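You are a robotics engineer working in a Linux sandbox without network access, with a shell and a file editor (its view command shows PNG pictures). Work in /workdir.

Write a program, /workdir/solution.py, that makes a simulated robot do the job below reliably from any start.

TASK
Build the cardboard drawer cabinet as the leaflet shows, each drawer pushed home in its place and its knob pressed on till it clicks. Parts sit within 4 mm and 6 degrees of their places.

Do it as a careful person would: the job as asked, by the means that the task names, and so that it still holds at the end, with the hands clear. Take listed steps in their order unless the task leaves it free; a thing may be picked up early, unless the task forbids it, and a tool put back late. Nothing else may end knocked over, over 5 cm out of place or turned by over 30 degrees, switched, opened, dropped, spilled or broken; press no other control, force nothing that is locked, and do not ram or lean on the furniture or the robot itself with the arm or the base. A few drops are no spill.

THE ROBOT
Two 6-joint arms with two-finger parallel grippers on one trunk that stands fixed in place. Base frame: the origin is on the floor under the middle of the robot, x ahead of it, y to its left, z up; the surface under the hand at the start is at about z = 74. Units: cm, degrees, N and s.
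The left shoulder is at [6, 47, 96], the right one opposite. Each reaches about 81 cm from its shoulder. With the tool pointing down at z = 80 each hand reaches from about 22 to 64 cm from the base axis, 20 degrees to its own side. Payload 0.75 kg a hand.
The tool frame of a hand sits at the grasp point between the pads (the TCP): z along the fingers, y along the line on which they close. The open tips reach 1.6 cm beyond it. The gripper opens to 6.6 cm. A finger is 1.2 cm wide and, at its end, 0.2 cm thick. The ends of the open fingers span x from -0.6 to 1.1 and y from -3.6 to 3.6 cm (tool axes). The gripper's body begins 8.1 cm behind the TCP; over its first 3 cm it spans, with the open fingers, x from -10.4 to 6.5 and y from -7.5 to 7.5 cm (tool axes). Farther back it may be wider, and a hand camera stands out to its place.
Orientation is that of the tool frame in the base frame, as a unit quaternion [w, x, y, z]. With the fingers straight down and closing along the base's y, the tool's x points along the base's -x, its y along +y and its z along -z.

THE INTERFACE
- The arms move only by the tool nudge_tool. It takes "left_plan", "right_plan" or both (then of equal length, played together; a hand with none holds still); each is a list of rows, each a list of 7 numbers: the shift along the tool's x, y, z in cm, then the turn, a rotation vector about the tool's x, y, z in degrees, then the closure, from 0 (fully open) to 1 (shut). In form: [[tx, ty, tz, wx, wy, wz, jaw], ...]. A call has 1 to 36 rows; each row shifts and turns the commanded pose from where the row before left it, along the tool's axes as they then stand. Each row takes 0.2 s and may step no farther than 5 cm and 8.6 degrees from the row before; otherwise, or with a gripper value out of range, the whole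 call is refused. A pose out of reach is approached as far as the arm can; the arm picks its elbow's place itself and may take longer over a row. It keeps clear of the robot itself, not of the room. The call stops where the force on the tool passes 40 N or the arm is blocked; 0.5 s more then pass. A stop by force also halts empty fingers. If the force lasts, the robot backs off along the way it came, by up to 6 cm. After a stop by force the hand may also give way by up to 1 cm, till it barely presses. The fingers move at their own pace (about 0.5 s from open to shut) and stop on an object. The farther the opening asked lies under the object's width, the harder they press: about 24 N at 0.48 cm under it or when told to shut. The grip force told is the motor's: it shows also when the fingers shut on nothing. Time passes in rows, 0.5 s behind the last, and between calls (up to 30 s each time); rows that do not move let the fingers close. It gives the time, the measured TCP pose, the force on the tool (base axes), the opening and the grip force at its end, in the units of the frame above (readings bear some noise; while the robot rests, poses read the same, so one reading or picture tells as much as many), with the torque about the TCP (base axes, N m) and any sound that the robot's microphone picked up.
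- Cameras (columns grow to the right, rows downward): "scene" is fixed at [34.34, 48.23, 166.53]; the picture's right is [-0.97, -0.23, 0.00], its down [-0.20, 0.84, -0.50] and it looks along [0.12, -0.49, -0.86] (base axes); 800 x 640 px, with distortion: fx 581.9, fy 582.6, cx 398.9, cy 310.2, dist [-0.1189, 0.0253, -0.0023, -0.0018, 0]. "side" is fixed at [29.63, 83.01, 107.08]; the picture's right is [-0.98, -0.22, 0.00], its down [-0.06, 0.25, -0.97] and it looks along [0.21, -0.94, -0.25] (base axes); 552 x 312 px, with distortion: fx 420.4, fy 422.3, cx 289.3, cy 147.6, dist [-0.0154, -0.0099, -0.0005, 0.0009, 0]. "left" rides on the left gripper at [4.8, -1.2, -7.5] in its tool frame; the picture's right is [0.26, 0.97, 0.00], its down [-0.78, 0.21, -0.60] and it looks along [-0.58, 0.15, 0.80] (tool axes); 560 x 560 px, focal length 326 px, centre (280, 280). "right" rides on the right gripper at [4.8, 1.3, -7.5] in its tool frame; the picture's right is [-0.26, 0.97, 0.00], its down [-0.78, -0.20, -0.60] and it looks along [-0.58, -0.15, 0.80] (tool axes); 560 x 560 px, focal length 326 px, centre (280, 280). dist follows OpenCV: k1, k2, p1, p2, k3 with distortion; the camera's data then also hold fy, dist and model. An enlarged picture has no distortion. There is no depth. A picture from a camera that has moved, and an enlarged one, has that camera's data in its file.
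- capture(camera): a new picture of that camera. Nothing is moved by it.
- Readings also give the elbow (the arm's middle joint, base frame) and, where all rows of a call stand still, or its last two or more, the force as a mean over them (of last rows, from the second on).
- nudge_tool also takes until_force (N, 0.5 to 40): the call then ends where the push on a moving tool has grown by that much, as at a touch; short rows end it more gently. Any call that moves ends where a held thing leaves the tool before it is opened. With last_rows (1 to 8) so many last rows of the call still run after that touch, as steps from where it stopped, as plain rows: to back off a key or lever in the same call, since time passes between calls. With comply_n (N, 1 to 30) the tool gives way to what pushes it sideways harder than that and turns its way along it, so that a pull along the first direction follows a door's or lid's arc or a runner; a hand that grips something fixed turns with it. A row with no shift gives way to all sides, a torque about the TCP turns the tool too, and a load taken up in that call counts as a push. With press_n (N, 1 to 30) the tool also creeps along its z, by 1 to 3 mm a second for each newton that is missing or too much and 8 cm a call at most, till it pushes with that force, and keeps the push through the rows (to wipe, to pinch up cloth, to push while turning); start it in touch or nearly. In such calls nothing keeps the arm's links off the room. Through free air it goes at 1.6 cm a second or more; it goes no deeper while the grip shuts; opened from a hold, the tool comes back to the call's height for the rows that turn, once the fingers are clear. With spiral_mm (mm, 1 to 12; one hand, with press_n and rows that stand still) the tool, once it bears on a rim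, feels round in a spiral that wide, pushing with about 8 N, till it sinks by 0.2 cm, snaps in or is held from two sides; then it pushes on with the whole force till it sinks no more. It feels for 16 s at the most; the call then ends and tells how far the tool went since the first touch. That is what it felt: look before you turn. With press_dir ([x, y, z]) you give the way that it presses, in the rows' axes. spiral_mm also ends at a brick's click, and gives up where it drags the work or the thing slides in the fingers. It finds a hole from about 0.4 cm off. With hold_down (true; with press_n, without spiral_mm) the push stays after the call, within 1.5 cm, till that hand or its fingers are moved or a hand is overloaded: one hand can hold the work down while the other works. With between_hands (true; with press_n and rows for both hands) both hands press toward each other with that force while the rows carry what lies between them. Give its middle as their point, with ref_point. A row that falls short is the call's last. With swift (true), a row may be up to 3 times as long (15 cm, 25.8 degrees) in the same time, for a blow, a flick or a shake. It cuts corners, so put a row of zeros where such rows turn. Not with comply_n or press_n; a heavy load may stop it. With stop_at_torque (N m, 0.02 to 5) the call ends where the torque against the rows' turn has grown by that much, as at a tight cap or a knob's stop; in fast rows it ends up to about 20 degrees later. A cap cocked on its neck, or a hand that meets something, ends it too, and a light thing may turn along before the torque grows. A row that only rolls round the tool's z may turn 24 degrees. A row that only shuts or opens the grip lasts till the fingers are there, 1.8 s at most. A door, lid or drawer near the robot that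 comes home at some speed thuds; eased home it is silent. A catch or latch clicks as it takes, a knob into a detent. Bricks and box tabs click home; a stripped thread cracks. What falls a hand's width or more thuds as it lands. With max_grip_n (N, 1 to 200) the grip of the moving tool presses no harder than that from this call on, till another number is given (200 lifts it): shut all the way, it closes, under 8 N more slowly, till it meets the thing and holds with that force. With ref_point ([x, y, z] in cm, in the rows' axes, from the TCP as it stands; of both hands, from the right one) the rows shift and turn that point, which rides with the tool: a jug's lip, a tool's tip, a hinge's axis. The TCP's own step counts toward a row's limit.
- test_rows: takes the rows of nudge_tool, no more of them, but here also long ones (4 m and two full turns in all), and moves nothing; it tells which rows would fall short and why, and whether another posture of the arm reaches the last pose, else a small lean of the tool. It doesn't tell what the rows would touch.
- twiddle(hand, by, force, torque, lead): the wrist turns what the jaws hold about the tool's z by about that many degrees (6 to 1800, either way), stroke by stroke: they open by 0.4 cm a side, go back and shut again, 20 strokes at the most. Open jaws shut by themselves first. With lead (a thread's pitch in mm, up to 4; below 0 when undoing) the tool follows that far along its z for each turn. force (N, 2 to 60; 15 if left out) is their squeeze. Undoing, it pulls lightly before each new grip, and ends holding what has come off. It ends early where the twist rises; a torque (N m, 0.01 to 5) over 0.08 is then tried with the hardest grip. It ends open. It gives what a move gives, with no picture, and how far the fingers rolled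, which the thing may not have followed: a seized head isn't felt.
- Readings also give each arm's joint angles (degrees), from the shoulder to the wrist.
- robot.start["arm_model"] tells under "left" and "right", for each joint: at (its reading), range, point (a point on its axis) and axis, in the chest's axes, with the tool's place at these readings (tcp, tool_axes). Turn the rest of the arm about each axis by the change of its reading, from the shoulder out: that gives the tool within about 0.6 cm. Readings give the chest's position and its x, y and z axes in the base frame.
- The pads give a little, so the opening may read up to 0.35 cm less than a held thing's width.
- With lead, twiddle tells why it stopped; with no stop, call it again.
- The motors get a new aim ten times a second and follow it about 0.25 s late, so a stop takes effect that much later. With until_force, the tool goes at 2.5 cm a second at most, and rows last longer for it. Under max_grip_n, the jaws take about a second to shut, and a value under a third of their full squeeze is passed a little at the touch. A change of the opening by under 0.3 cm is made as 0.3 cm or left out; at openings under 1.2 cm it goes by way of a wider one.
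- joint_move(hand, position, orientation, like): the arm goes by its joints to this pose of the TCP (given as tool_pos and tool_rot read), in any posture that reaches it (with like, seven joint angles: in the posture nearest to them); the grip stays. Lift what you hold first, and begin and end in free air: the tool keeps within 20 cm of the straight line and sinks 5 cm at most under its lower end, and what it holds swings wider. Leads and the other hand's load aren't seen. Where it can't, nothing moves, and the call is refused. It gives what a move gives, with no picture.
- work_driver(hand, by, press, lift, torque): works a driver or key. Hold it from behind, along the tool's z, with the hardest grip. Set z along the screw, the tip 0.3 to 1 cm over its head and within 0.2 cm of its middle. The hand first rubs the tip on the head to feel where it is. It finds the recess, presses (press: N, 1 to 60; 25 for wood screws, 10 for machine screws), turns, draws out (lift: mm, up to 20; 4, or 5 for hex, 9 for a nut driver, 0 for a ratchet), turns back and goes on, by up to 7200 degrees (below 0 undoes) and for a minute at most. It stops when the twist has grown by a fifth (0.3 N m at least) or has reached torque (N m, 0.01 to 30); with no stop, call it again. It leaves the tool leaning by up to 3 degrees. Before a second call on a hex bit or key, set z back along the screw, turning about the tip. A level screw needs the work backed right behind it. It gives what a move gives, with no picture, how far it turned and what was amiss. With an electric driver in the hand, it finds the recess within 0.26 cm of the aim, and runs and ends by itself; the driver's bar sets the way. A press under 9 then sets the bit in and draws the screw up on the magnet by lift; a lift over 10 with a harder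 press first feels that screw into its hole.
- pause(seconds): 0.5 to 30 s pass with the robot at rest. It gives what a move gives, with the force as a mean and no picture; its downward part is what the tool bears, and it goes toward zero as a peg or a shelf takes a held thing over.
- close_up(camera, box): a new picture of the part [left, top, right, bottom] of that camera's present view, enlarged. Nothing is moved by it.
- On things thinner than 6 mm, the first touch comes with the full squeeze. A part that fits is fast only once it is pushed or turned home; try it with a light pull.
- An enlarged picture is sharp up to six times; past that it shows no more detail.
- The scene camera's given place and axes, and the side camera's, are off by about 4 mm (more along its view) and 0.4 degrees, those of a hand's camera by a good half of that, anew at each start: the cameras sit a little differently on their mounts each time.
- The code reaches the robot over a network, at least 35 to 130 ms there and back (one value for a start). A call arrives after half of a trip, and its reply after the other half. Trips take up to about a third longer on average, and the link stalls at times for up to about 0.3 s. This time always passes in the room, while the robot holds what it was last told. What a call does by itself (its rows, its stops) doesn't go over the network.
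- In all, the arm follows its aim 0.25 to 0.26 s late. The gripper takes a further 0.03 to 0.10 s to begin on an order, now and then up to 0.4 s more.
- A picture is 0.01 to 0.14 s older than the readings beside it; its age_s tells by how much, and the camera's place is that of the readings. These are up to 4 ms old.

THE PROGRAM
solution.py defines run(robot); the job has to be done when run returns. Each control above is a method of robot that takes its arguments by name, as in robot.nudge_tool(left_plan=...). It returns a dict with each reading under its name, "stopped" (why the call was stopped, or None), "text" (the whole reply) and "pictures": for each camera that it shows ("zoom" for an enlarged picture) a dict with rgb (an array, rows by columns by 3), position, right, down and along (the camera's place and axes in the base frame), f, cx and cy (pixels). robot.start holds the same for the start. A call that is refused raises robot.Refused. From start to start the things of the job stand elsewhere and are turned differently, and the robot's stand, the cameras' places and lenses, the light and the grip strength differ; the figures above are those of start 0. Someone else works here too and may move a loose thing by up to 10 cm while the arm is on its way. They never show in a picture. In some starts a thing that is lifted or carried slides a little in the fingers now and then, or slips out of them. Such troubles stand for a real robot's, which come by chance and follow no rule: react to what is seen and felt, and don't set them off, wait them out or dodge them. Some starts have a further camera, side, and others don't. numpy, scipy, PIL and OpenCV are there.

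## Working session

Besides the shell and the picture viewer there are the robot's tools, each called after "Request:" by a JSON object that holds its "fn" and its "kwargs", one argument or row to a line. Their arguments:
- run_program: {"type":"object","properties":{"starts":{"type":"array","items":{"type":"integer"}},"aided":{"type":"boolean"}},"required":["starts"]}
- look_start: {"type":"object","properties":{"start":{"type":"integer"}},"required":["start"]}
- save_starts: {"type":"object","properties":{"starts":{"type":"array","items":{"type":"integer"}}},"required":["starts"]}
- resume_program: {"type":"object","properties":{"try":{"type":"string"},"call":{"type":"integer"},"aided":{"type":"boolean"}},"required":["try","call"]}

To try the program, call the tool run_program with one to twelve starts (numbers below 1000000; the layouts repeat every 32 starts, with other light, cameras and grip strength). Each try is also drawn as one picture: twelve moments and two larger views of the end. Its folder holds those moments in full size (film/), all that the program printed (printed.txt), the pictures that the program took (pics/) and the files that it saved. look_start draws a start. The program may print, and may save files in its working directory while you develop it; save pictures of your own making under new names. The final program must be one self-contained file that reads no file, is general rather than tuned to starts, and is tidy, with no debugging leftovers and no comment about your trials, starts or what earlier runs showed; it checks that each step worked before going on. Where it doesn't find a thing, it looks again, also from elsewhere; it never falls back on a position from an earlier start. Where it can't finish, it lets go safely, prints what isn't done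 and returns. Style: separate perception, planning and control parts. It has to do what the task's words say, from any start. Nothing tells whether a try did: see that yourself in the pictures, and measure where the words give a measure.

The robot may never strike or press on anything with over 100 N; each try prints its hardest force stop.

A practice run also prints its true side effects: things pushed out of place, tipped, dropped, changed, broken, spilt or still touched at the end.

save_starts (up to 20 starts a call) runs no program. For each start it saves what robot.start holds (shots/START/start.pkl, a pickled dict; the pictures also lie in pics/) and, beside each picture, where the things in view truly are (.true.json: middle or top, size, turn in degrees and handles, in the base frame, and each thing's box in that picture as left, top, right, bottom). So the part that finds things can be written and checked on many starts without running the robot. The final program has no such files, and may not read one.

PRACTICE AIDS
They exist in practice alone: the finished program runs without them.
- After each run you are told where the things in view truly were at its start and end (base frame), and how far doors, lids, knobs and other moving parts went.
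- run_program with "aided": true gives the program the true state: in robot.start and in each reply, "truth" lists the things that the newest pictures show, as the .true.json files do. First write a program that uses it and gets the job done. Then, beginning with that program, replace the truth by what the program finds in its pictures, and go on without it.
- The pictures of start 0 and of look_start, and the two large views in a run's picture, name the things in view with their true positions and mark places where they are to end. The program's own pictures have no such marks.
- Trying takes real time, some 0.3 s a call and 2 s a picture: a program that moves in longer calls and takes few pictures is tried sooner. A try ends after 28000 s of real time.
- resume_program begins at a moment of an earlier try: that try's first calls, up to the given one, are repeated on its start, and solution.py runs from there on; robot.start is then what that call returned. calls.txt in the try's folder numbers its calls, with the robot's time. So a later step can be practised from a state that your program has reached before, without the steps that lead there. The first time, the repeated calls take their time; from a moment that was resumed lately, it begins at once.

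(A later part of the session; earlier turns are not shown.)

```bash
cd /workdir; cat src/g_planner.py
```

```text
from e2_eyes import *  # dev

# =============================================================================
# Planning, part 1: free space, postures and paths
# Joint angles here are the true ones.
# =============================================================================

PLATFORM_FRONT, PLATFORM_TOP, FARTHEST = 16.5, 83.5, 78.0
TRAVEL_MARGIN = 2.0


class Room:
    """What an arm has to keep clear of: shapes, the table, the robot's own stand and the room's wall."""

    def __init__(self, obstacles, table, floor=TRAY_TOP, margin=0.0):
        self.obstacles = [(shape, inverse(T), apply(T, shape.middle)) for shape, T in obstacles]
        self.table, self.floor, self.margin = table, floor, margin

    def clearance(self, balls):
        """For each set of balls its least distance from everything, as far as the travel margin."""
        centres, radii = balls[..., :3].reshape(-1, 3), balls[..., 3].ravel() + self.margin
        free = np.full(len(radii), TRAVEL_MARGIN)
        if self.table is not None:
            x, y, z = centres.T
            fixed = [z - self.floor, y - self.table.right, FARTHEST - x, np.maximum(x - PLATFORM_FRONT, z - PLATFORM_TOP)]
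            free = np.minimum(free, np.min(fixed, axis=0) - radii)
        low, high = centres.min(0), centres.max(0)
        for shape, back, middle in self.obstacles:
            if np.linalg.norm(middle - middle.clip(low, high)) < shape.radius + radii.max() + TRAVEL_MARGIN:
                local = apply(back, centres)
                near = np.flatnonzero(np.maximum(local - shape.high, shape.low - local).max(1) - radii < free)
                if len(near):
                    free[near] = np.minimum(free[near], shape.clearance(local[near]) - radii[near])
        return free.reshape(balls.shape[:-1]).min(-1)


def placed_balls(poses, balls):
    centres = np.einsum("mij,nj->mni", poses[:, :3, :3], balls[:, :3]) + poses[:, None, :3, 3]
    return np.concatenate([centres, np.broadcast_to(balls[:, 3:], (*centres.shape[:2], 1))], axis=2)


def arm_balls(hand, angles, opening, load=()):
    """For each posture the balls round the hand, the forearm and the load's points (tool axes)."""
    poses, joints, _ = hand.arm.kinematics.chain(np.atleast_2d(angles))
    own = np.vstack([hand_balls(hand.side, round(opening, 1)), np.pad(np.reshape(load, (-1, 3)), ((0, 0), (0, 1)))])
    forearm = joints[:, 2, None] + np.linspace(0, 0.85, 6)[:, None] * (joints[:, 3] - joints[:, 2])[:, None]
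    return np.concatenate([placed_balls(poses, own), np.pad(forearm, ((0, 0), (0, 0), (0, 1)), constant_values=3.8)], axis=1)


def swept_balls(side, poses, opening):
    """The hand's balls along straight lines between tool poses of one orientation."""
    places = np.concatenate([np.linspace(a, b, 2 + int(np.linalg.norm(b - a) / 0.8)) for a, b in itertools.pairwise(poses[:, :3, 3])])
    steps = np.repeat(poses[:1], len(places), axis=0)
    steps[:, :3, 3] = places
    return placed_balls(steps, hand_balls(side, round(opening, 1)))


def strain(hand, angles):
    """How awkward postures are: near a joint's end, with a straight wrist or with much roll; inf where impossible."""
    reading = angles - hand.parent.offsets
    slack = np.minimum(reading - JOINT_LOW, JOINT_HIGH - reading) / DEG
    cost = (np.maximum(1 - slack / 18, 0) ** 2).sum(-1) + np.maximum(2 - np.abs(reading[..., 4]) / (11 * DEG), 0) ** 2
    cost += 0.4 * (reading[..., 3] / (90 * DEG)) ** 2 + 0.1 * (reading[..., 5] / (90 * DEG)) ** 2 + 0.2 * (reading[..., 4] < 0)
    return np.where(np.nan_to_num(slack.min(-1), nan=-1) > 0, cost, np.inf)


def postures(hand, poses):
    """For ways of a few tool poses each (..., k, 4, 4): the angles at each pose, and the way's strain."""
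    angles = np.stack([hand.arm.kinematics.solve(poses, flipped) for flipped in (False, True)])
    jumps = np.nan_to_num(np.abs(np.diff(angles, axis=-2))).max((-1, -2), initial=0) > 60 * DEG
    costs = np.where(jumps, np.inf, strain(hand, angles).max(-1))
    return np.where((costs[0] <= costs[1])[..., None, None], angles[0], angles[1]), costs.min(0)


def grow_path(start, goal, passable, detours):
    """Postures that join the start to the goal: from both a tree grows toward the detours until they meet. None if they don't."""
    def distance(a, b):
        return np.linalg.norm((a - b) * [1, 1, 0.8, 0.4, 0.5, 0.3])

    trees = [[start]], [[goal]]
    for n, q in enumerate(detours):
        branch = min(trees[n % 2], key=lambda branch: distance(branch[-1], q))
        q = q + (branch[-1] - q) * max(1 - 25 * DEG / max(distance(branch[-1], q), DEG), 0)
        if passable(branch[-1], q):
            trees[n % 2].append(branch + [q])
            for other in sorted(trees[1 - n % 2], key=lambda other: distance(other[-1], q))[:2]:
                if passable(q, other[-1]):
                    return (branch + [q] + other[::-1])[:: -1 if n % 2 else 1]
    return None


def find_path(hand, room, start, goal, opening, load, margin):
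    """Postures after the start that lead to the goal on straight joint moves; None if there is no such path.
    It keeps the margin from everything, except near ends that have less."""
    kinematics = hand.arm.kinematics
    ends = kinematics.tool([start, goal])
    at_ends = room.clearance(arm_balls(hand, [start, goal], opening, load))

    def is_free(angles):
        away = np.linalg.norm(kinematics.tool(angles)[:, None, :3, 3] - ends[:, :3, 3], axis=2)
        needed = np.minimum(margin, (at_ends - 0.25 + 0.09 * margin * np.maximum(away - 1.5, 0)).min(1))
        return np.all(room.clearance(arm_balls(hand, angles, opening, load)) >= needed)

    def passable(a, b):
        angles = np.linspace(a, b, 2 + int((np.abs(b - a) * [55, 55, 45, 20, 25, 12]).sum() / 1.6))
        return is_free(angles[::-7]) and is_free(angles)

    def detours():
        """Postures for the start's side and the goal's by turns: first plain ways out, then ever wilder ones."""
        rng = np.random.default_rng(0)
        for back, up in ((0, 4), (4, 2), (0, 9), (4, 8), (9, 3), (9, 9), (3, 16)):
            for T, q in zip(ends, (start, goal)):
                out = kinematics.nearest(lifted(T @ shift(z=-back), (0, 0, up)), q)
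                yield out if np.all((out > JOINT_LOW) & (out < JOINT_HIGH)) else q - 1.5 * up * DEG * np.eye(6)[1]
        for scatter in np.linspace(0.3, 2.0, 500):
            q = start + rng.uniform() * (goal - start) + scatter * DEG * (rng.normal(size=6) * [20, 14, 18, 20, 24, 25] - [0, 18, 0, 0, 0, 0])
            q = np.clip(q, JOINT_LOW + 3 * DEG, JOINT_HIGH - 3 * DEG)
            if kinematics.tool(q)[0, 3] < max(*ends[:, 0, 3], 54) + 3:
                yield q

    path = [start, goal] if passable(start, goal) else grow_path(start, goal, passable, detours())
    if path is None:
        return None
    shortened = [0]
    while shortened[-1] < len(path) - 1:
        last = shortened[-1]
        shortened.append(next(n for n in range(len(path) - 1, last, -1) if n == last + 1 or passable(path[last], path[n])))
    return [path[n] for n in shortened[1:]]


# =============================================================================
# Planning, part 2: which hand takes a part how, and by which route it gets to its place
# =============================================================================

HOVER, HANDOVER_COST, REGRASP_COST = 5.0, 4.0, 6.0
LIFTING_REACH = 52.0  # with the wrist farther out, the shoulder can hardly lift the plinth


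@dataclass(eq=False)
class Stroke:
    """A hand's straight way to a grasp on a part that is at a pose, with the joint angles at the way's points."""

    hand: Hand
    grasp: Grasp
    part: np.ndarray
    angles: np.ndarray
    cost: float
    entry: list = None
    lift: float = 0.0


@dataclass(eq=False)
class Step:
    """One move of a route: "pick", "hand over" (with the giver's stroke first), "put down" or "fit"."""

    action: str
    strokes: list

    @property
    def cost(self):
        return sum(stroke.cost for stroke in self.strokes)


def tightness(clearance):
    return math.inf if clearance < 0.05 else 2.0 * max(1 - clearance / 0.7, 0) ** 2


def lift_for(kind, T, obstacles):
    """How far a part has to go straight up to be clear of its neighbours."""
    points = apply(T, kind.points)
    tops = [points[:, 2].min() + 2.0]
    for shape, other in obstacles:
        corners = apply(other, shape.vertices)
        if np.linalg.norm(points[:, None, :2] - corners[::1 + len(corners) // 40, :2], axis=2).min() < 4.5:
            tops.append(corners[:, 2].max())
    return min(max(tops) - points[:, 2].min() + 1.5, 7.5)


def picks(hand, kind, T, obstacles, table, grasps=None):
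    """The strokes by which the hand can take up a part that rests at T, the least strained first."""
    grasps = grasps or kind.grasps
    lift = lift_for(kind, T, obstacles)
    at = T @ np.array([grasp.pose for grasp in grasps])
    ways = np.stack([at @ shift(z=-HOVER), at, shift(z=lift) @ at], axis=1)
    angles, costs = postures(hand, ways)
    costs += [grasp.cost for grasp in grasps]
    if kind is PLINTH:
        costs += (np.fmax(hand.arm.kinematics.stretch(angles[:, 1]) - LIFTING_REACH, 0) / 3) ** 2
    floor = min(apply(T, kind.shape.vertices)[:, 2].min(), TRAY_TOP) - 0.1
    room, own = Room(obstacles, table, floor), Room([(kind.shape, T)], None)
    for i in np.argsort(costs)[: np.isfinite(costs).sum()]:
        if placed_balls(at[i : i + 1], hand_balls(hand.side, 1.0))[0, :, 2].min() < floor:
            continue
        coming, going = swept_balls(hand.side, ways[i, :2], grasps[i].opening), swept_balls(hand.side, ways[i, 1:], grasps[i].width)
        clearance = room.clearance(np.concatenate([coming, going])).min()
        if clearance > 0.05 and own.clearance(coming).min() > -0.07 and room.clearance(arm_balls(hand, angles[i], 1.0)[:, -6:]).min() > 0:
            yield Stroke(hand, grasps[i], T, angles[i], costs[i] + tightness(clearance), lift=lift)


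def fittings(hand, place, base, obstacles, table, grasps=None):
    """The strokes by which the hand can bring a part into its place on a host at base, the least strained first."""
    kind = place.kind
    options = list(itertools.product(range(len(place.entries)), kind.symmetries if grasps else kind.symmetries[:1], grasps or kind.grasps))
    at = np.array([place.pose @ S @ grasp.pose for _, S, grasp in options])
    shifts = np.array([[pose(point) for point in entry] for entry in place.entries])[[n for n, _, _ in options]]
    ways = base @ shifts @ at[:, None]
    ways = np.concatenate([ways, ways[:, -1:] @ shift(z=-HOVER)], axis=1)
    angles, costs = postures(hand, ways)
    costs += [grasp.cost + 0.7 * n for n, _, grasp in options]
    room = Room(obstacles, table, TRAY_TOP - 0.2)
    for i in np.argsort(costs)[: np.isfinite(costs).sum()]:
        n, S, grasp = options[i]
        clearance = room.clearance(swept_balls(hand.side, ways[i, -2:], grasp.opening)).min()
        if clearance > 0.05:
            clearance = min(clearance, room.clearance(swept_balls(hand.side, ways[i, :-1], grasp.width)).min())
        if clearance > 0.05 and room.clearance(arm_balls(hand, angles[i], 1.0)[:, -6:]).min() > 0:
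            for S, twin in [(S, grasp)] if grasps else kind.twins[grasp]:
                yield Stroke(hand, twin, place.pose @ S, angles[i], costs[i] + tightness(clearance), entry=place.entries[n])


@functools.cache
def turns_in_air():
    ups = [v for v in itertools.product((-1, 0, 1), repeat=3) if any(v)]
    tipped = [inverse(frame((0, 0, 0), up, np.cross(up, (0.3, 0.5, 0.8)))) for up in ups]
    return np.array([turn(Z, yaw) @ T for T in tipped for yaw in range(0, 360, 24)])


@functools.lru_cache(maxsize=4000)
def link_costs(kind, grasp):
    """Rough costs of getting from a grasp to each of the kind's grasps: in the air, and by way of the table."""
    relative = inverse(grasp.pose) @ kind.grasp_poses
    apart = np.degrees(np.arccos(relative[:, 2, 2].clip(-1, 1)))
    in_air = np.where(apart > 50, HANDOVER_COST + ((apart - 115) / 70) ** 2, np.inf)
    giver = Room([(hand_shape(round(opening, 1)), np.eye(4)) for opening in (grasp.width, grasp.opening)] + [(CAMERA_SHAPE, np.eye(4))], None)
    for opening in {other.opening for other in kind.grasps}:
        same = np.flatnonzero(np.isfinite(in_air) & [other.opening == opening for other in kind.grasps])
        if len(same):
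            clearances = giver.clearance(placed_balls(relative[same], hand_balls("right", round(opening - 0.7, 1))))
            in_air[same] += [tightness(c / 2) for c in clearances]
    by_table = np.full(len(relative), np.inf)
    for rest in kind.rests:
        first, second = np.degrees(np.arccos(-(rest @ grasp.pose)[2, 2].clip(-1, 1))), np.degrees(np.arccos(-(rest @ kind.grasp_poses)[:, 2, 2].clip(-1, 1)))
        if first < 76 and is_steady(kind, rest):
            by_table = np.minimum(by_table, np.where(second < 76, REGRASP_COST + (first / 50) ** 2 + (second / 50) ** 2, np.inf))
    return in_air + kind.grasp_costs, by_table + kind.grasp_costs


def is_steady(kind, rest):
    """Whether a part can be left like that: not a panel on its edge, and not the back where it can't be pinched."""
    return kind is not BACK and (kind is not WALL or abs(rest[2, 0]) > 0.9)


def eyes_round(target, distance, azimuths, elevations):
    return np.array([target + distance * (direction(a) * math.cos(e * DEG) + Z * math.sin(e * DEG)) for a in azimuths for e in elevations])


def share_shown(shape, T, eye, bodies):
    """How much of the shape shows from the eye past the bodies, as a share of the square round it."""
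    middle = apply(T, shape.middle)
    sight = frame(middle, middle - eye, -Z + 0.01 * X)
    rays = apply(sight, np.mgrid[-1:1:16j, -1:1:16j, 0:0:1j].reshape(3, -1).T * shape.radius) - eye
    reach = shape.cast(apply(inverse(T), eye), rays @ T[:3, :3])[0]
    hits = rays[np.isfinite(reach)] * reach[np.isfinite(reach), None]
    return np.sum(~hidden(hits, [(body, shift(*-eye) @ at) for body, at in bodies])) / len(rays)


class Planner:
    def __init__(self, world):
        self.world = world
        self.hands = list(world.hands.values())

    def other(self, hand):
        return self.hands[1 - self.hands.index(hand)]

    def path(self, hand, goal, opening):
        """A path from where the hand is, with what it holds, past everything else."""
        other = self.other(hand)
        room = Room(self.world.obstacles([hand.load]) + other.bodies(), self.world.table)
        load = () if hand.load is None else apply(hand.load.local, hand.load.kind.points)
        paths = (find_path(hand, room, hand.angles, goal, opening, load, margin) for margin in (TRAVEL_MARGIN - 0.1, 0.8))
        return next(filter(None, paths), None)

    @functools.cache
    def parking(self, hand):
        """A posture that leaves the table to the other arm and hides the least of it from the scene camera."""
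        outward, eye = 1 if hand.side == "left" else -1, self.world.lenses["scene"].given[:3, 3]
        rays = np.mgrid[28:66:14j, -56:46:36j, 77:77:1j].reshape(3, -1).T - eye
        options = DEG * np.array([[outward * waist, -38, 116, 0, 82, 0] for waist in (10, -5, 30, -25, 50, -45, 75)])
        cameras = [(Shape([box((-6, 6), (-6, 6), (-8, 3), DARK)]), view.given) for name, view in self.world.lenses.items() if name not in self.world.hands]
        options = options[Room(cameras, Table()).clearance(arm_balls(hand, options, FULL_OPENING)) > TRAVEL_MARGIN - 0.1]
        hiding = [hidden(rays, [(shape, shift(*-eye) @ T) for shape, T in hand.arm.kinematics.bodies(q, FULL_OPENING)]).mean() for q in options]
        return options[np.argmin(hiding + 0.003 * np.arange(len(options)))]

    def easiest(self, hand, angles, costs, room, opening):
        """The least costly of the postures that is free, or None."""
        load = () if hand.load is None else apply(hand.load.local, hand.load.kind.points)
        costs = costs + 0.3 * np.nan_to_num(np.abs(angles - hand.angles).max(1))
        for i in np.argsort(costs)[: min(np.isfinite(costs).sum(), 600)]:
            if room.clearance(arm_balls(hand, angles[i], opening, load))[0] > TRAVEL_MARGIN - 0.1:
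                return angles[i]
        return None

    def facing(self, hand, target, eyes):
        """Postures and their strain, eye by eye, in which the hand's camera sees the target above the fingers."""
        cameras = [frame(eye, target - eye, -Z + 0.01 * X) @ turn(Z, roll) @ turn(X, -17) for eye in eyes for roll in range(0, 360, 20)]
        angles, costs = postures(hand, (np.array(cameras) @ inverse(self.world.mounts[hand.side]))[:, None])
        return angles[:, 0], costs.reshape(len(eyes), -1)

    def viewpoint(self, hand, target, distance, azimuths=range(0, 360, 30), elevations=(50, 65, 80)):
        angles, costs = self.facing(hand, target, eyes_round(target, distance, azimuths, elevations))
        return self.easiest(hand, angles, costs.ravel(), Room(self.world.obstacles(), self.world.table), FULL_OPENING)

    def watching(self, hand, stroke, thing, T):
        """A free posture from which the hand sees much of a part at T while the other hand makes its stroke; None if there is none."""
        working = [stroke.hand.arm.kinematics.bodies(q, stroke.grasp.opening) for q in stroke.angles]
        obstacles, target = self.world.obstacles([thing]), apply(T, thing.shape.middle)
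        camera = self.world.cameras[hand.side].pose
        eyes = np.vstack([*(eyes_round(target, near + 0.9 * thing.shape.radius, range(0, 360, 20), (18, 32, 48)) for near in (17, 24)), camera[:3, 3]])
        angles, costs = self.facing(hand, target, eyes)
        ahead = apply(inverse(camera @ turn(X, 17)), target)
        angles[-1], costs[-1] = hand.angles, np.inf
        if unit(ahead)[2] > math.cos(16 * DEG) and ahead[2] < 36:
            costs[-1, -1] = -0.3
        shown = np.array([np.isfinite(row).any() and share_shown(thing.shape, T, eye, obstacles + working[-2]) for eye, row in zip(eyes, costs)], float)
        shown /= np.linalg.norm(eyes - target, axis=1)
        costs += np.where(shown > 0, -5 * np.sqrt(shown / max(shown.max(), 1e-9)), np.inf)[:, None]
        room = Room(obstacles + [body for bodies in working for body in bodies] + [(thing.shape, shift(z=6) @ T)], self.world.table, margin=1.0)
        return self.easiest(hand, angles, costs.ravel(), room, FULL_OPENING)

    def holding(self, hand, roof, stroke, point):
        """A stroke by which the hand can bear on the roof's front near a point while the other hand makes its stroke; None if there is none.
        The hand leans in its arm's plane, where the joints are strong."""
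        working = [body for q in stroke.angles for body in stroke.hand.arm.kinematics.bodies(q, stroke.grasp.opening)]
        across, shoulder = apply(inverse(roof.pose), np.array([point, hand.arm.kinematics.shoulder]))
        holds = []
        for spot in HOLDING_SPOTS:
            closing = direction(heading(spot - shoulder) + 90)
            holds += pinches(spot, closing, -Z, range(-50, 51, 10), 0.0, 0.15 * abs(spot[0] - 0.7 * across[0]) + 2.5 * (spot[1] > 0), gap=0, rise=0.5)
        room = Room(working, None, margin=1.0)
        options = picks(hand, ROOF, roof.pose, self.world.obstacles([roof]), self.world.table, holds)
        rated = [(option.cost + 3 * tightness(room.clearance(arm_balls(hand, option.angles[:2], 0.0)).min() / 2.5), option) for option in options]
        cost, best = min(rated, key=lambda entry: entry[0], default=(math.inf, None))
        return best if cost < math.inf else None

    def showing(self, hand, camera):
        """A free posture in which the hand shows the telling side of its load to a fixed camera; None if there is none."""
        thing, eye = hand.load, self.world.cameras[camera].pose[:3, 3]
        spots = [(x, y, z) for x in (38, 48) for y in (-12, 2, 16) for z in (100, 108)]
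        parts = np.concatenate([pose(spot) @ turns_in_air() @ pose(-thing.shape.middle) for spot in spots])
        facing = np.einsum("ni,ni->n", parts[:, :3, :3] @ thing.kind.telling, unit(eye - parts[:, :3, 3]))
        parts, facing = parts[facing > 0.55], facing[facing > 0.55]
        angles, costs = postures(hand, (parts @ inverse(thing.local))[:, None])
        for i in np.flatnonzero(np.isfinite(costs)):
            links = hand.arm.kinematics.bodies(angles[i, 0], hand.arm.opening)[1:3]
            costs[i] += 4 * hidden(apply(parts[i], thing.shape.vertices[:8]) - eye, [(shape, shift(*-eye) @ T) for shape, T in links]).mean() - facing[i]
        return self.easiest(hand, angles[:, 0], costs, Room(self.world.obstacles([thing]), self.world.table), hand.arm.opening)

    def handover(self, kind, giver, given, taker, taken, obstacles):
        """The best meeting of both hands in the air, or None."""
        table = self.world.table
        spots = [(x, y, z) for x in (36, 44, 52) for y in (-6, 6) for z in (93, 101)]
        parts = np.concatenate([pose(spot) @ turns_in_air() @ pose(-kind.shape.middle) for spot in spots])
        costs = np.array([0.04 * (z - 93) + 0.5 * (not table.is_bare(np.array([[x, y]]))[0]) for x, y, z in spots]).repeat(len(turns_in_air()))
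        sides = []
        for hand, grasp in ((giver, given), (taker, taken)):
            wrists = (parts @ grasp.pose @ shift(z=-HAND_LENGTH))[:, :3, 3]
            costs = costs + np.where((np.linalg.norm(wrists - hand.arm.kinematics.shoulder, axis=1) < 60) & (wrists[:, 2] > 88), 0, np.inf)
        parts, costs = parts[np.isfinite(costs)], costs[np.isfinite(costs)]
        for hand, grasp in ((giver, given), (taker, taken)):
            at = parts @ grasp.pose
            ways = np.stack([at @ shift(z=-HOVER - 1), at], axis=1)
            angles, strains = postures(hand, ways)
            sides.append((hand, grasp, angles, ways, strains))
            costs = costs + strains
        room = Room(obstacles, table)
        for i in np.argsort(costs)[: min(np.isfinite(costs).sum(), 12)]:
            clearances = []
            for (hand, grasp, angles, ways, _), (other, held, across, _, _) in (sides, sides[::-1]):
                facing = Room(other.arm.kinematics.bodies(across[i, 1], held.width), None)
                load = apply(inverse(grasp.pose), kind.points)
                clearances.append(room.clearance(arm_balls(hand, angles[i], grasp.opening, load)).min() - 1.2)
                clearances.append(facing.clearance(swept_balls(hand.side, ways[i], grasp.opening)).min())
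                clearances.append(facing.clearance(arm_balls(hand, angles[i], grasp.width)).min())
            if min(clearances) > 0.1:
                return Step("hand over", [Stroke(hand, grasp, parts[i], angles[i], costs[i] / 2) for hand, grasp, angles, _, _ in sides])
        return None

    def put_down(self, kind, giver, given, taker, taken, obstacles, steady=True):
        """The best way to leave the part on a free piece of the table for the next grasp, or None."""
        table = self.world.table
        room, reach = table.room_at(obstacles), np.linalg.norm(kind.shape.high - kind.shape.low) / 2
        rests = [rest for rest in kind.rests if (is_steady(kind, rest) or not steady) and max((rest @ grasp.pose)[2, 2] for grasp in (given, taken)) < -0.2]
        parts = np.array([flat_pose(x, y, TABLE_TOP, yaw) @ rest for x, y in table.free_spots(room, 0.6 * reach + 1) for yaw in range(0, 360, 20) for rest in rests])
        if len(parts) == 0:
            return None
        costs = sum(postures(hand, (parts @ grasp.pose)[:, None])[1] for hand, grasp in ((giver, given), (taker, taken)))
        roomy = (i for i in np.argsort(costs)[: np.isfinite(costs).sum()] if room[table.index(apply(parts[i], kind.points))].min() > 1.2)
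        for i in itertools.islice(roomy, 12):
            strokes = [next(picks(hand, kind, parts[i], obstacles, table, [grasp]), None) for hand, grasp in ((giver, given), (taker, taken))]
            if None not in strokes:
                return Step("put down", strokes)
        return None

    def route(self, thing, goals, shunned=(), most=4):
        """The cheapest steps from where the part is to the end of one of the strokes that goals(hand, grasps) gives."""
        kind, table, obstacles = thing.kind, self.world.table, self.world.obstacles([thing])
        ends = {(stroke.hand, stroke.grasp): stroke for hand in self.hands for stroke in reversed(list(goals(hand, None)))}
        queue, order, done = [], itertools.count(), set()
        beyond = HANDOVER_COST + min((stroke.cost for stroke in ends.values()), default=math.inf)

        def penalty(grasp):
            return 3.0 * shunned.count(grasp)

        def push(cost, hold, steps, link=None):
            ahead = 0 if hold is None else min(ends[hold].cost - hold[1].cost if hold in ends else math.inf, beyond)
            if cost + ahead < math.inf and hold not in done:
                heapq.heappush(queue, (cost + ahead, next(order), cost, hold, steps, link))

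        if thing.loose:
            for hand in self.hands:
                for stroke in picks(hand, kind, thing.pose, obstacles, table):
                    push(stroke.cost + penalty(stroke.grasp), (hand, stroke.grasp), [Step("pick", [stroke])])
        else:
            hold = (thing.parent, replace(thing.parent.grasp, pose=inverse(thing.local)))
            ends.update({hold: replace(stroke, cost=stroke.cost + penalty(thing.parent.grasp)) for stroke in itertools.islice(goals(hold[0], [hold[1]]), 1)})
            push(0.0, hold, [])
        trials = 0
        while queue and trials < 250:
            _, _, cost, hold, steps, link = heapq.heappop(queue)
            if hold is None:
                return steps
            if hold in done:
                continue
            if link is not None:
                trials += 1
                step = link[0](kind, *link[1], *hold, obstacles)
                if step is not None:
                    push(cost + 0.3 * step.cost + penalty(hold[1]), hold, steps + [step])
                continue
            done.add(hold)
            if hold in ends:
                push(cost + ends[hold].cost - hold[1].cost, None, steps + [Step("fit", [ends[hold]])])
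            if len(steps) < most:
                in_air, by_table = link_costs(kind, hold[1])
                for i in np.flatnonzero(np.isfinite(in_air)) if kind is not PLINTH else ():
                    push(cost + in_air[i], (self.other(hold[0]), kind.grasps[i]), steps, (self.handover, hold))
                for i, hand in itertools.product(np.flatnonzero(np.isfinite(by_table)), self.hands):
                    push(cost + by_table[i], (hand, kind.grasps[i]), steps, (self.put_down, hold))
        return None

    def route_to_place(self, thing, place, shunned=()):
        obstacles, base = self.world.obstacles([thing]), self.world.host_of(place).pose
        return self.route(thing, lambda hand, grasps: fittings(hand, place, base, obstacles, self.world.table, grasps), shunned)

    def route_to_rest(self, thing, T, shunned=(), most=3):
        obstacles = self.world.obstacles([thing])
        return self.route(thing, lambda hand, grasps: picks(hand, thing.kind, T, obstacles, self.world.table, grasps), shunned, most)
```

```bash
cd /workdir; cat src/j_scout.py src/i_motion.py src/g2_site.py
```

```text
from i_motion import *  # dev

# =============================================================================
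# Control, part 3: taking the cameras round to find the parts
# =============================================================================

SPOTS = np.array([(x, y, TRAY_TOP + 1) for x in (32, 46, 60) for y in range(-52, 50, 16)])


def shifting_leeway(thing):
    """How far a resting part may have been nudged."""
    return resting_doubt(thing.kind, thing.pose, 1.0, 7, *((0.02, 0.1) if thing.kind is PLINTH else (0.3, 3)))


class Scout:
    def __init__(self, world, eyes, planner, motion):
        self.world, self.eyes, self.planner, self.motion = world, eyes, planner, motion

    def survey(self):
        """Finds the parts, and learns on them how the arms and cameras truly stand."""
        world, eyes = self.world, self.eyes
        self.clear_view()
        tiles = eyes.overview(["scene"], WORK_AREA)
        world.table.take(tiles)
        eyes.look_for([model for model in self.sought() if model not in (WALL, BACK, KNOB)], tiles, WORK_AREA)
        if world.plinth is None:
            self.hunt(PLINTH)
        self.review(eyes.shots(eyes.fixed, [world.plinth]), [world.plinth])
        views = [view for hand in world.hands.values() for view in self.tour(hand)]
        for view in tiles:
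            view.pose = world.cameras[view.camera].pose
        world.table = Table()
        world.table.take(tiles + views)
        for thing in world.loose():
            if thing.misses and thing is not world.plinth:
                world.forget(thing)
        eyes.look_for(self.sought(), tiles + views, WORK_AREA)
        world.lost = [kind for kind in world.missing() if kind is not KNOB]

    def sought(self):
        """The models of what is missing. As long as no panel is known, they are looked for as they stand in their rack."""
        missing = self.world.missing()
        return [RACK] + [kind for kind in missing if kind not in (WALL, BACK)] if missing.count(WALL) + missing.count(BACK) == len(RACKED) else missing

    def tour(self, hand):
        """Views of all that lies on the hand's side of the table; while parts are missing, of all that is not bare there."""
        world, views, visited = self.world, self.calibrate(hand), [self.world.plinth.middle]
        waiting = [thing for thing in world.loose() if thing is not world.plinth and self.nearer_hand(thing.middle) is hand]
        while waiting:
            visited.append(np.mean([thing.middle for thing in waiting if np.linalg.norm(thing.middle - waiting[0].middle) < 17], axis=0))
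            waiting = [thing for thing in waiting[1:] if np.linalg.norm(thing.middle - visited[-1]) > 12]
            views += self.visit(visited[-1])
        for spot in SPOTS if set(world.missing()) - {KNOB} or any(thing.misses for thing in world.loose()) else ():
            covered = not world.table.is_bare(spot + np.mgrid[-4:4:3j, -4:4:3j, 0:0:1j].reshape(3, -1).T).mean() > 0.6
            if covered and self.nearer_hand(spot) is hand and np.linalg.norm(spot - visited, axis=1).min() > 12:
                visited.append(spot)
                views += self.visit(spot)
        self.motion.park(hand)
        return views

    def clear_view(self):
        for hand in self.world.hands.values():
            self.motion.park(hand)

    def nearer_hand(self, point):
        return self.world.hands["left" if point[1] > 0 else "right"]

    def calibrate(self, hand):
        """Looks at the plinth from three sides."""
        plinth, views = self.world.plinth, []
        toward = heading(hand.arm.kinematics.shoulder - plinth.middle)
        for distance, azimuths, elevations in ((26, (-20, 0, 20), (50, 60)), (19, (50, 70), (45, 60)), (22, (-50, -70), (45, 60))):
            angles = self.planner.viewpoint(hand, plinth.middle, distance, [toward + a for a in azimuths], elevations)
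            if angles is not None:
                self.motion.go(hand, angles)
                views.append(self.eyes.shoot(hand.side))
                self.review(views[-1:], [plinth])
        return views

    def visit(self, spot):
        """The view (if there is one) of a spot from an empty hand; what is known to lie there is checked."""
        first = self.nearer_hand(spot)
        for hand in (first, self.planner.other(first)):
            angles = self.planner.viewpoint(hand, spot, 27, elevations=(50, 65, 80)) if hand.load is None else None
            if angles is not None:
                self.motion.go(hand, angles, FULL_OPENING)
                views = [self.eyes.shoot(hand.side)]
                self.review(views, self.around(spot, 18))
                return views
        return []

    def around(self, point, radius):
        """The loose parts near a point, the nearest first."""
        gaps = {thing: np.linalg.norm(thing.middle - point) - 0.5 * thing.shape.radius for thing in self.world.loose()}
        return sorted((thing for thing in gaps if gaps[thing] < radius), key=gaps.get)

    def review(self, views, things):
        """Measures resting parts and counts how often in a row each was not there."""
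        for thing in things:
            found = self.eyes.measure(views, thing, shifting_leeway(thing))
            thing.misses = 0 if found else thing.misses + (found is not None)

    def make_sure(self):
        """Takes another look at parts that were not where they were believed to be, and searches for those that are gone."""
        world = self.world
        if world.plinth.misses and world.plinth.loose:
            self.find_cabinet()
        for thing in world.loose():
            if thing.misses and thing is not world.plinth:
                self.visit(thing.middle)
                if thing.misses > 1:
                    world.forget(thing)
        while world.lost:
            if (kind := world.lost.pop()) in world.missing():
                self.hunt(kind)

    def find_cabinet(self):
        plinth = self.world.plinth
        self.clear_view()
        area = np.clip(plinth.middle[:2] + [[-24], [24]], *WORK_AREA)
        self.eyes.find_cabinet(self.eyes.overview(["scene"], area), area)
        self.review(self.eyes.shots(self.eyes.fixed, [plinth]), [plinth])
        self.visit(plinth.middle)
        if plinth.misses:
            raise Setback("the cabinet is nowhere to be seen")

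    def hunt(self, kind):
        """Searches for a missing part: first near where it was last seen, from afar and then with the hands' cameras."""
        world, eyes = self.world, self.eyes
        wanted, near = world.missing().count(kind), world.last_seen.get(kind)

        def found(views, area):
            eyes.look_for([RACK] if RACK in self.sought() and kind in (WALL, BACK) else [kind] * (wanted if kind is KNOB else 1), views, area)
            return world.missing().count(kind) < wanted

        self.clear_view()
        for area in [WORK_AREA] if near is None else [np.clip(near[:2] + [[-16], [16]], *WORK_AREA), WORK_AREA]:
            tiles = eyes.overview(["scene"], area)
            self.review(tiles, world.loose())
            if found(tiles, area):
                return
        for spot in sorted(SPOTS, key=lambda spot: np.linalg.norm(spot - (SPOTS.mean(0) if near is None else near))):
            views = self.visit(spot)
            if views and found(views + tiles, np.clip(spot[:2] + [[-14], [14]], *WORK_AREA)):
                return
        raise Setback(f"the {kind.name} is nowhere to be seen")
from h_control import *  # dev

# =============================================================================
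# Control, part 2: moving the true hands
# =============================================================================

STRAINED = spread(0.08, 0.25)


class Setback(Exception):
    """A step did not go as meant; it may be tried again."""


class Motion:
    def __init__(self, world, planner):
        self.world, self.planner = world, planner

    def watch(self, hand, may_stop=False):
        """To follow every move: ends the step if the arm was stopped or has lost its load."""
        hand.catch_up()
        if hand.load is not None and hand.arm.opening < hand.slack:
            thing = hand.load
            self.world.forget(thing)
            raise Setback(f"the {thing.kind.name} has slipped out of the {hand.side} hand")
        if hand.arm.stopped and not may_stop:
            raise Setback(f"the {hand.side} arm was stopped: {hand.arm.stopped}")

    def travel(self, hand, path):
        hand.arm.follow([q - hand.parent.offsets for q in path], 0.6 if hand.load is not None and hand.load.kind is PLINTH else 1.0)
        self.watch(hand)
        if hand.arm.adrift:
            hand.arm.realign()
            self.watch(hand)

    def try_to_go(self, hand, angles, opening=None):
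        """Takes the hand to a posture on a free path; returns whether it got there."""
        for _ in range(3):
            path = self.planner.path(hand, angles, max(hand.arm.opening, opening or 0))
            if path is None:
                break
            if opening is not None:
                hand.arm.closure = 1 - opening / FULL_OPENING
            self.travel(hand, path)
            if np.abs(hand.angles - angles).max() < 5 * DEG:
                return True
        return False

    def go(self, hand, angles, opening=None):
        """The same, with the other arm moved away if it is in the way."""
        other = self.planner.other(hand)
        taken = Room(other.bodies(), None).clearance(arm_balls(hand, angles, max(hand.arm.opening, opening or 0)))[0] < 1.5
        if (taken and other.load is None) or not self.try_to_go(hand, angles, opening):
            if other.load is None:
                self.park(other)
            if not self.try_to_go(hand, angles, opening):
                raise Setback(f"the {hand.side} arm finds no way")

    def make_room(self, stroke, load=()):
        """Parks the other hand if it is near the stroke's way."""
        other = self.planner.other(stroke.hand)
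        if other.load is None and Room(other.bodies(), None).clearance(arm_balls(stroke.hand, stroke.angles, stroke.grasp.opening, load)).min() < 1.9:
            self.park(other)

    def park(self, hand):
        angles = self.planner.parking(hand)
        if np.abs(hand.angles - angles).max() > 6 * DEG and not self.try_to_go(hand, angles):
            raise Setback(f"the {hand.side} arm finds no way out")

    def readings_along(self, hand, poses):
        path, last = [hand.arm.q], hand.pose
        for T in poses:
            distance, angle = gap_between(last, T)
            for share in np.linspace(0, 1, 2 + int(max(distance, angle / 3)))[1:]:
                path.append(hand.reading_for(blend(last, T, share), path[-1]))
            last = T
        if not np.all(np.isfinite(path)):
            raise Setback(f"a pose is out of the {hand.side} arm's reach")
        return path[1:]

    def glide(self, hand, *poses, pace=0.3, free=True, **options):
        """Moves the hand on straight lines through the poses; free is False if it may touch something."""
        hand.arm.follow(self.readings_along(hand, poses), pace, free, **options)
        self.watch(hand, "until_force" in options)

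    def reach(self, hand, T, within, weights=gauge()):
        """Brings the hand to a pose in free air, as exactly as the weights ask."""
        hand.arm.link.refresh()
        if np.linalg.norm(weights[:3] @ step_between(hand.pose, T)) > 0.4:
            self.glide(hand, T)
        hand.arm.settle(self.readings_along(hand, [T])[-1], within, weights)
        self.watch(hand)

    @contextlib.contextmanager
    def pushing(self, hand, point):
        """For a hand whose point (tool axes) touches something: a function that pushes with a force and tells whether the hand stayed.
        The push is let off at the end."""
        arm, touching, start = hand.arm, hand.arm.q, apply(hand.pose, point)

        def push(force):
            arm.bear(touching, arm.torques_for(force, hand.angles, point))
            hand.loosen(STRAINED)
            self.watch(hand, True)
            return not arm.stopped and np.linalg.norm(apply(hand.pose, point) - start) < 1.8

        try:
            yield push
        finally:
            self.relax(hand)
            hand.loosen(9 * STRAINED)

    def relax(self, hand):
        """Lets the arm rest where it is, so that it pushes no more."""
        hand.arm.bear(hand.arm.q, np.zeros(6))
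        hand.catch_up()

    def grip(self, hand, opening, **options):
        hand.arm.grip(opening, **options)
        self.watch(hand)
from g_planner import *  # dev

# =============================================================================
# Planning, part 3: where on the table to build
# =============================================================================


def awkwardness(site):
    """How far a site is from lying between the arms with the cabinet's front toward the robot, where they push straight."""
    turned = (heading(site[:3, 0]) + 92 + 180) % 360 - 180
    return ((site[0, 3] - 50) / 3.5) ** 2 + ((site[1, 3] + 5) / 6) ** 2 + (turned / 10) ** 2


def first_holds(world):
    """For the parts that are hard to pass on, and each hand: the grasps by which it can take them up."""
    things = [thing for thing in world.loose() if thing.kind in (BACK, DECK, ROOF)]
    return {(thing.kind, hand): [stroke.grasp for stroke in picks(hand, thing.kind, thing.pose, world.obstacles([thing]), world.table)]
            for thing in things for hand in world.hands.values()}


def rehearse(world, site, holds, limit):
    """The strain of fitting the parts with the plinth at the site, as long as it stays under the limit."""
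    total = awkwardness(site)
    waiting = [thing for thing in world.things if thing is not world.plinth]
    for n in sorted(range(len(LEAFLET)), key=lambda n: LEAFLET[n].kind not in DRAWERS.values()):
        if total > limit:
            break
        place, later = LEAFLET[n], [other.kind for other in LEAFLET[n + 1 :]]
        obstacles = [(PLINTH.shape, site)] + [(other.kind.shape, site @ other.host_pose @ other.pose) for other in LEAFLET[:n]]
        obstacles += [(thing.kind.shape, thing.pose) for thing in waiting if thing.kind in later]
        hands = sorted(world.hands.values(), key=lambda hand: (hand.side == "left") != (place.kind in (WALL, BACK, ROOF)))
        direct = [(hand, holds[place.kind, hand], 0.0) for hand in hands if holds.get((place.kind, hand))]
        cost = math.inf
        for hand, grasps, extra in direct + [(hand, None, 6.0 if direct else 3.0 * (hand is hands[1])) for hand in hands]:
            if cost > extra + 1:
                stroke = next(fittings(hand, place, site @ place.host_pose, obstacles, world.table, grasps), None)
                cost = cost if stroke is None else min(cost, stroke.cost + extra)
        total += cost
    return total if total <= limit else math.inf


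def sites(world):
    """Distinct poses of the plinth on bare table, the least awkward first."""
    table = world.table
    table.uncover(PLINTH.shape, world.plinth.pose)
    room = table.room_at(world.obstacles([world.plinth]))
    ranked, distinct = [], []
    for x, y, yaw in itertools.product(np.arange(44, 59, 2.0), np.arange(-18, 9, 1.0), range(230, 311, 5)):
        T = flat_pose(x, y, TABLE_TOP, yaw)
        margin = room[table.index(apply(T, PLINTH.points))].min()
        if margin > 0.6:
            ranked.append((awkwardness(T) + max(2.5 - margin, 0), T))
    for _, T in sorted(ranked, key=lambda entry: entry[0]):
        if len(distinct) < 40 and not any(distance < 2.5 and angle < 8 for distance, angle in (gap_between(T, other) for other in distinct)):
            distinct.append(T)
    return distinct


def lifting_cost(world, T):
    obstacles = world.obstacles([world.plinth])
    return min((stroke.cost for hand in world.hands.values() for stroke in itertools.islice(picks(hand, PLINTH, T, obstacles, world.table), 1)), default=20.0)


def choose_tow(world):
    """For a plinth that lies too far off to be lifted: a stroke to one of its slots, and where to slide it. Else None."""
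    plinth, table, obstacles = world.plinth, world.table, world.obstacles([world.plinth])
    lowest, best = lifting_cost(world, plinth.pose) - 1.0, None
    if lowest < 3.5:
        return None
    table.uncover(PLINTH.shape, plinth.pose)
    room = table.room_at(obstacles)
    strokes = [stroke for hand in world.hands.values() for stroke in itertools.islice(picks(hand, PLINTH, plinth.pose, obstacles, table, TOWS), 4)]
    for length, way in itertools.product((3, 6, 9), map(direction, range(90, 271, 15))):
        T = lifted(plinth.pose, length * way)
        if all(np.mean(room[table.index(apply(plinth.pose, PLINTH.points) + share * length * way)] > 0.7) > 0.99 for share in (0.6, 1)):
            lifting = lifting_cost(world, T) + 0.1 * length
            for stroke in strokes:
                cost = lifting + 0.05 * stroke.cost + 0.2 * abs(np.cross((plinth.pose @ stroke.grasp.pose @ pose(FINGERTIP) - plinth.pose)[:3, 3], way)[2])
                if cost < lowest and next(picks(stroke.hand, PLINTH, T, obstacles, table, [stroke.grasp]), None):
                    lowest, best = cost, (stroke, T)
    return best


def choose_site(world, planner):
    """Where the cabinet is the easiest to build, of the places that the plinth can get to; None if there is none."""
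    plinth, holds, candidates = world.plinth, first_holds(world), sites(world)
    best, lowest = plinth.pose, rehearse(world, plinth.pose, holds, 150) - 3 if plinth.loose else math.inf
    for steps, tried, enough in ((1, 12, 0), (3, 3, 30), (1, 40, 45), (3, 12, 60)):
        for T in candidates[:tried] if lowest > enough else ():
            cost = rehearse(world, T, holds, min(lowest, 150))
            route = planner.route_to_rest(plinth, T, most=steps) if cost < lowest else None
            cost += math.inf if route is None else sum(2 + 0.3 * step.cost for step in route[1:])
            best, lowest = (T, cost) if cost < lowest else (best, lowest)
    return best if lowest < math.inf else None
```

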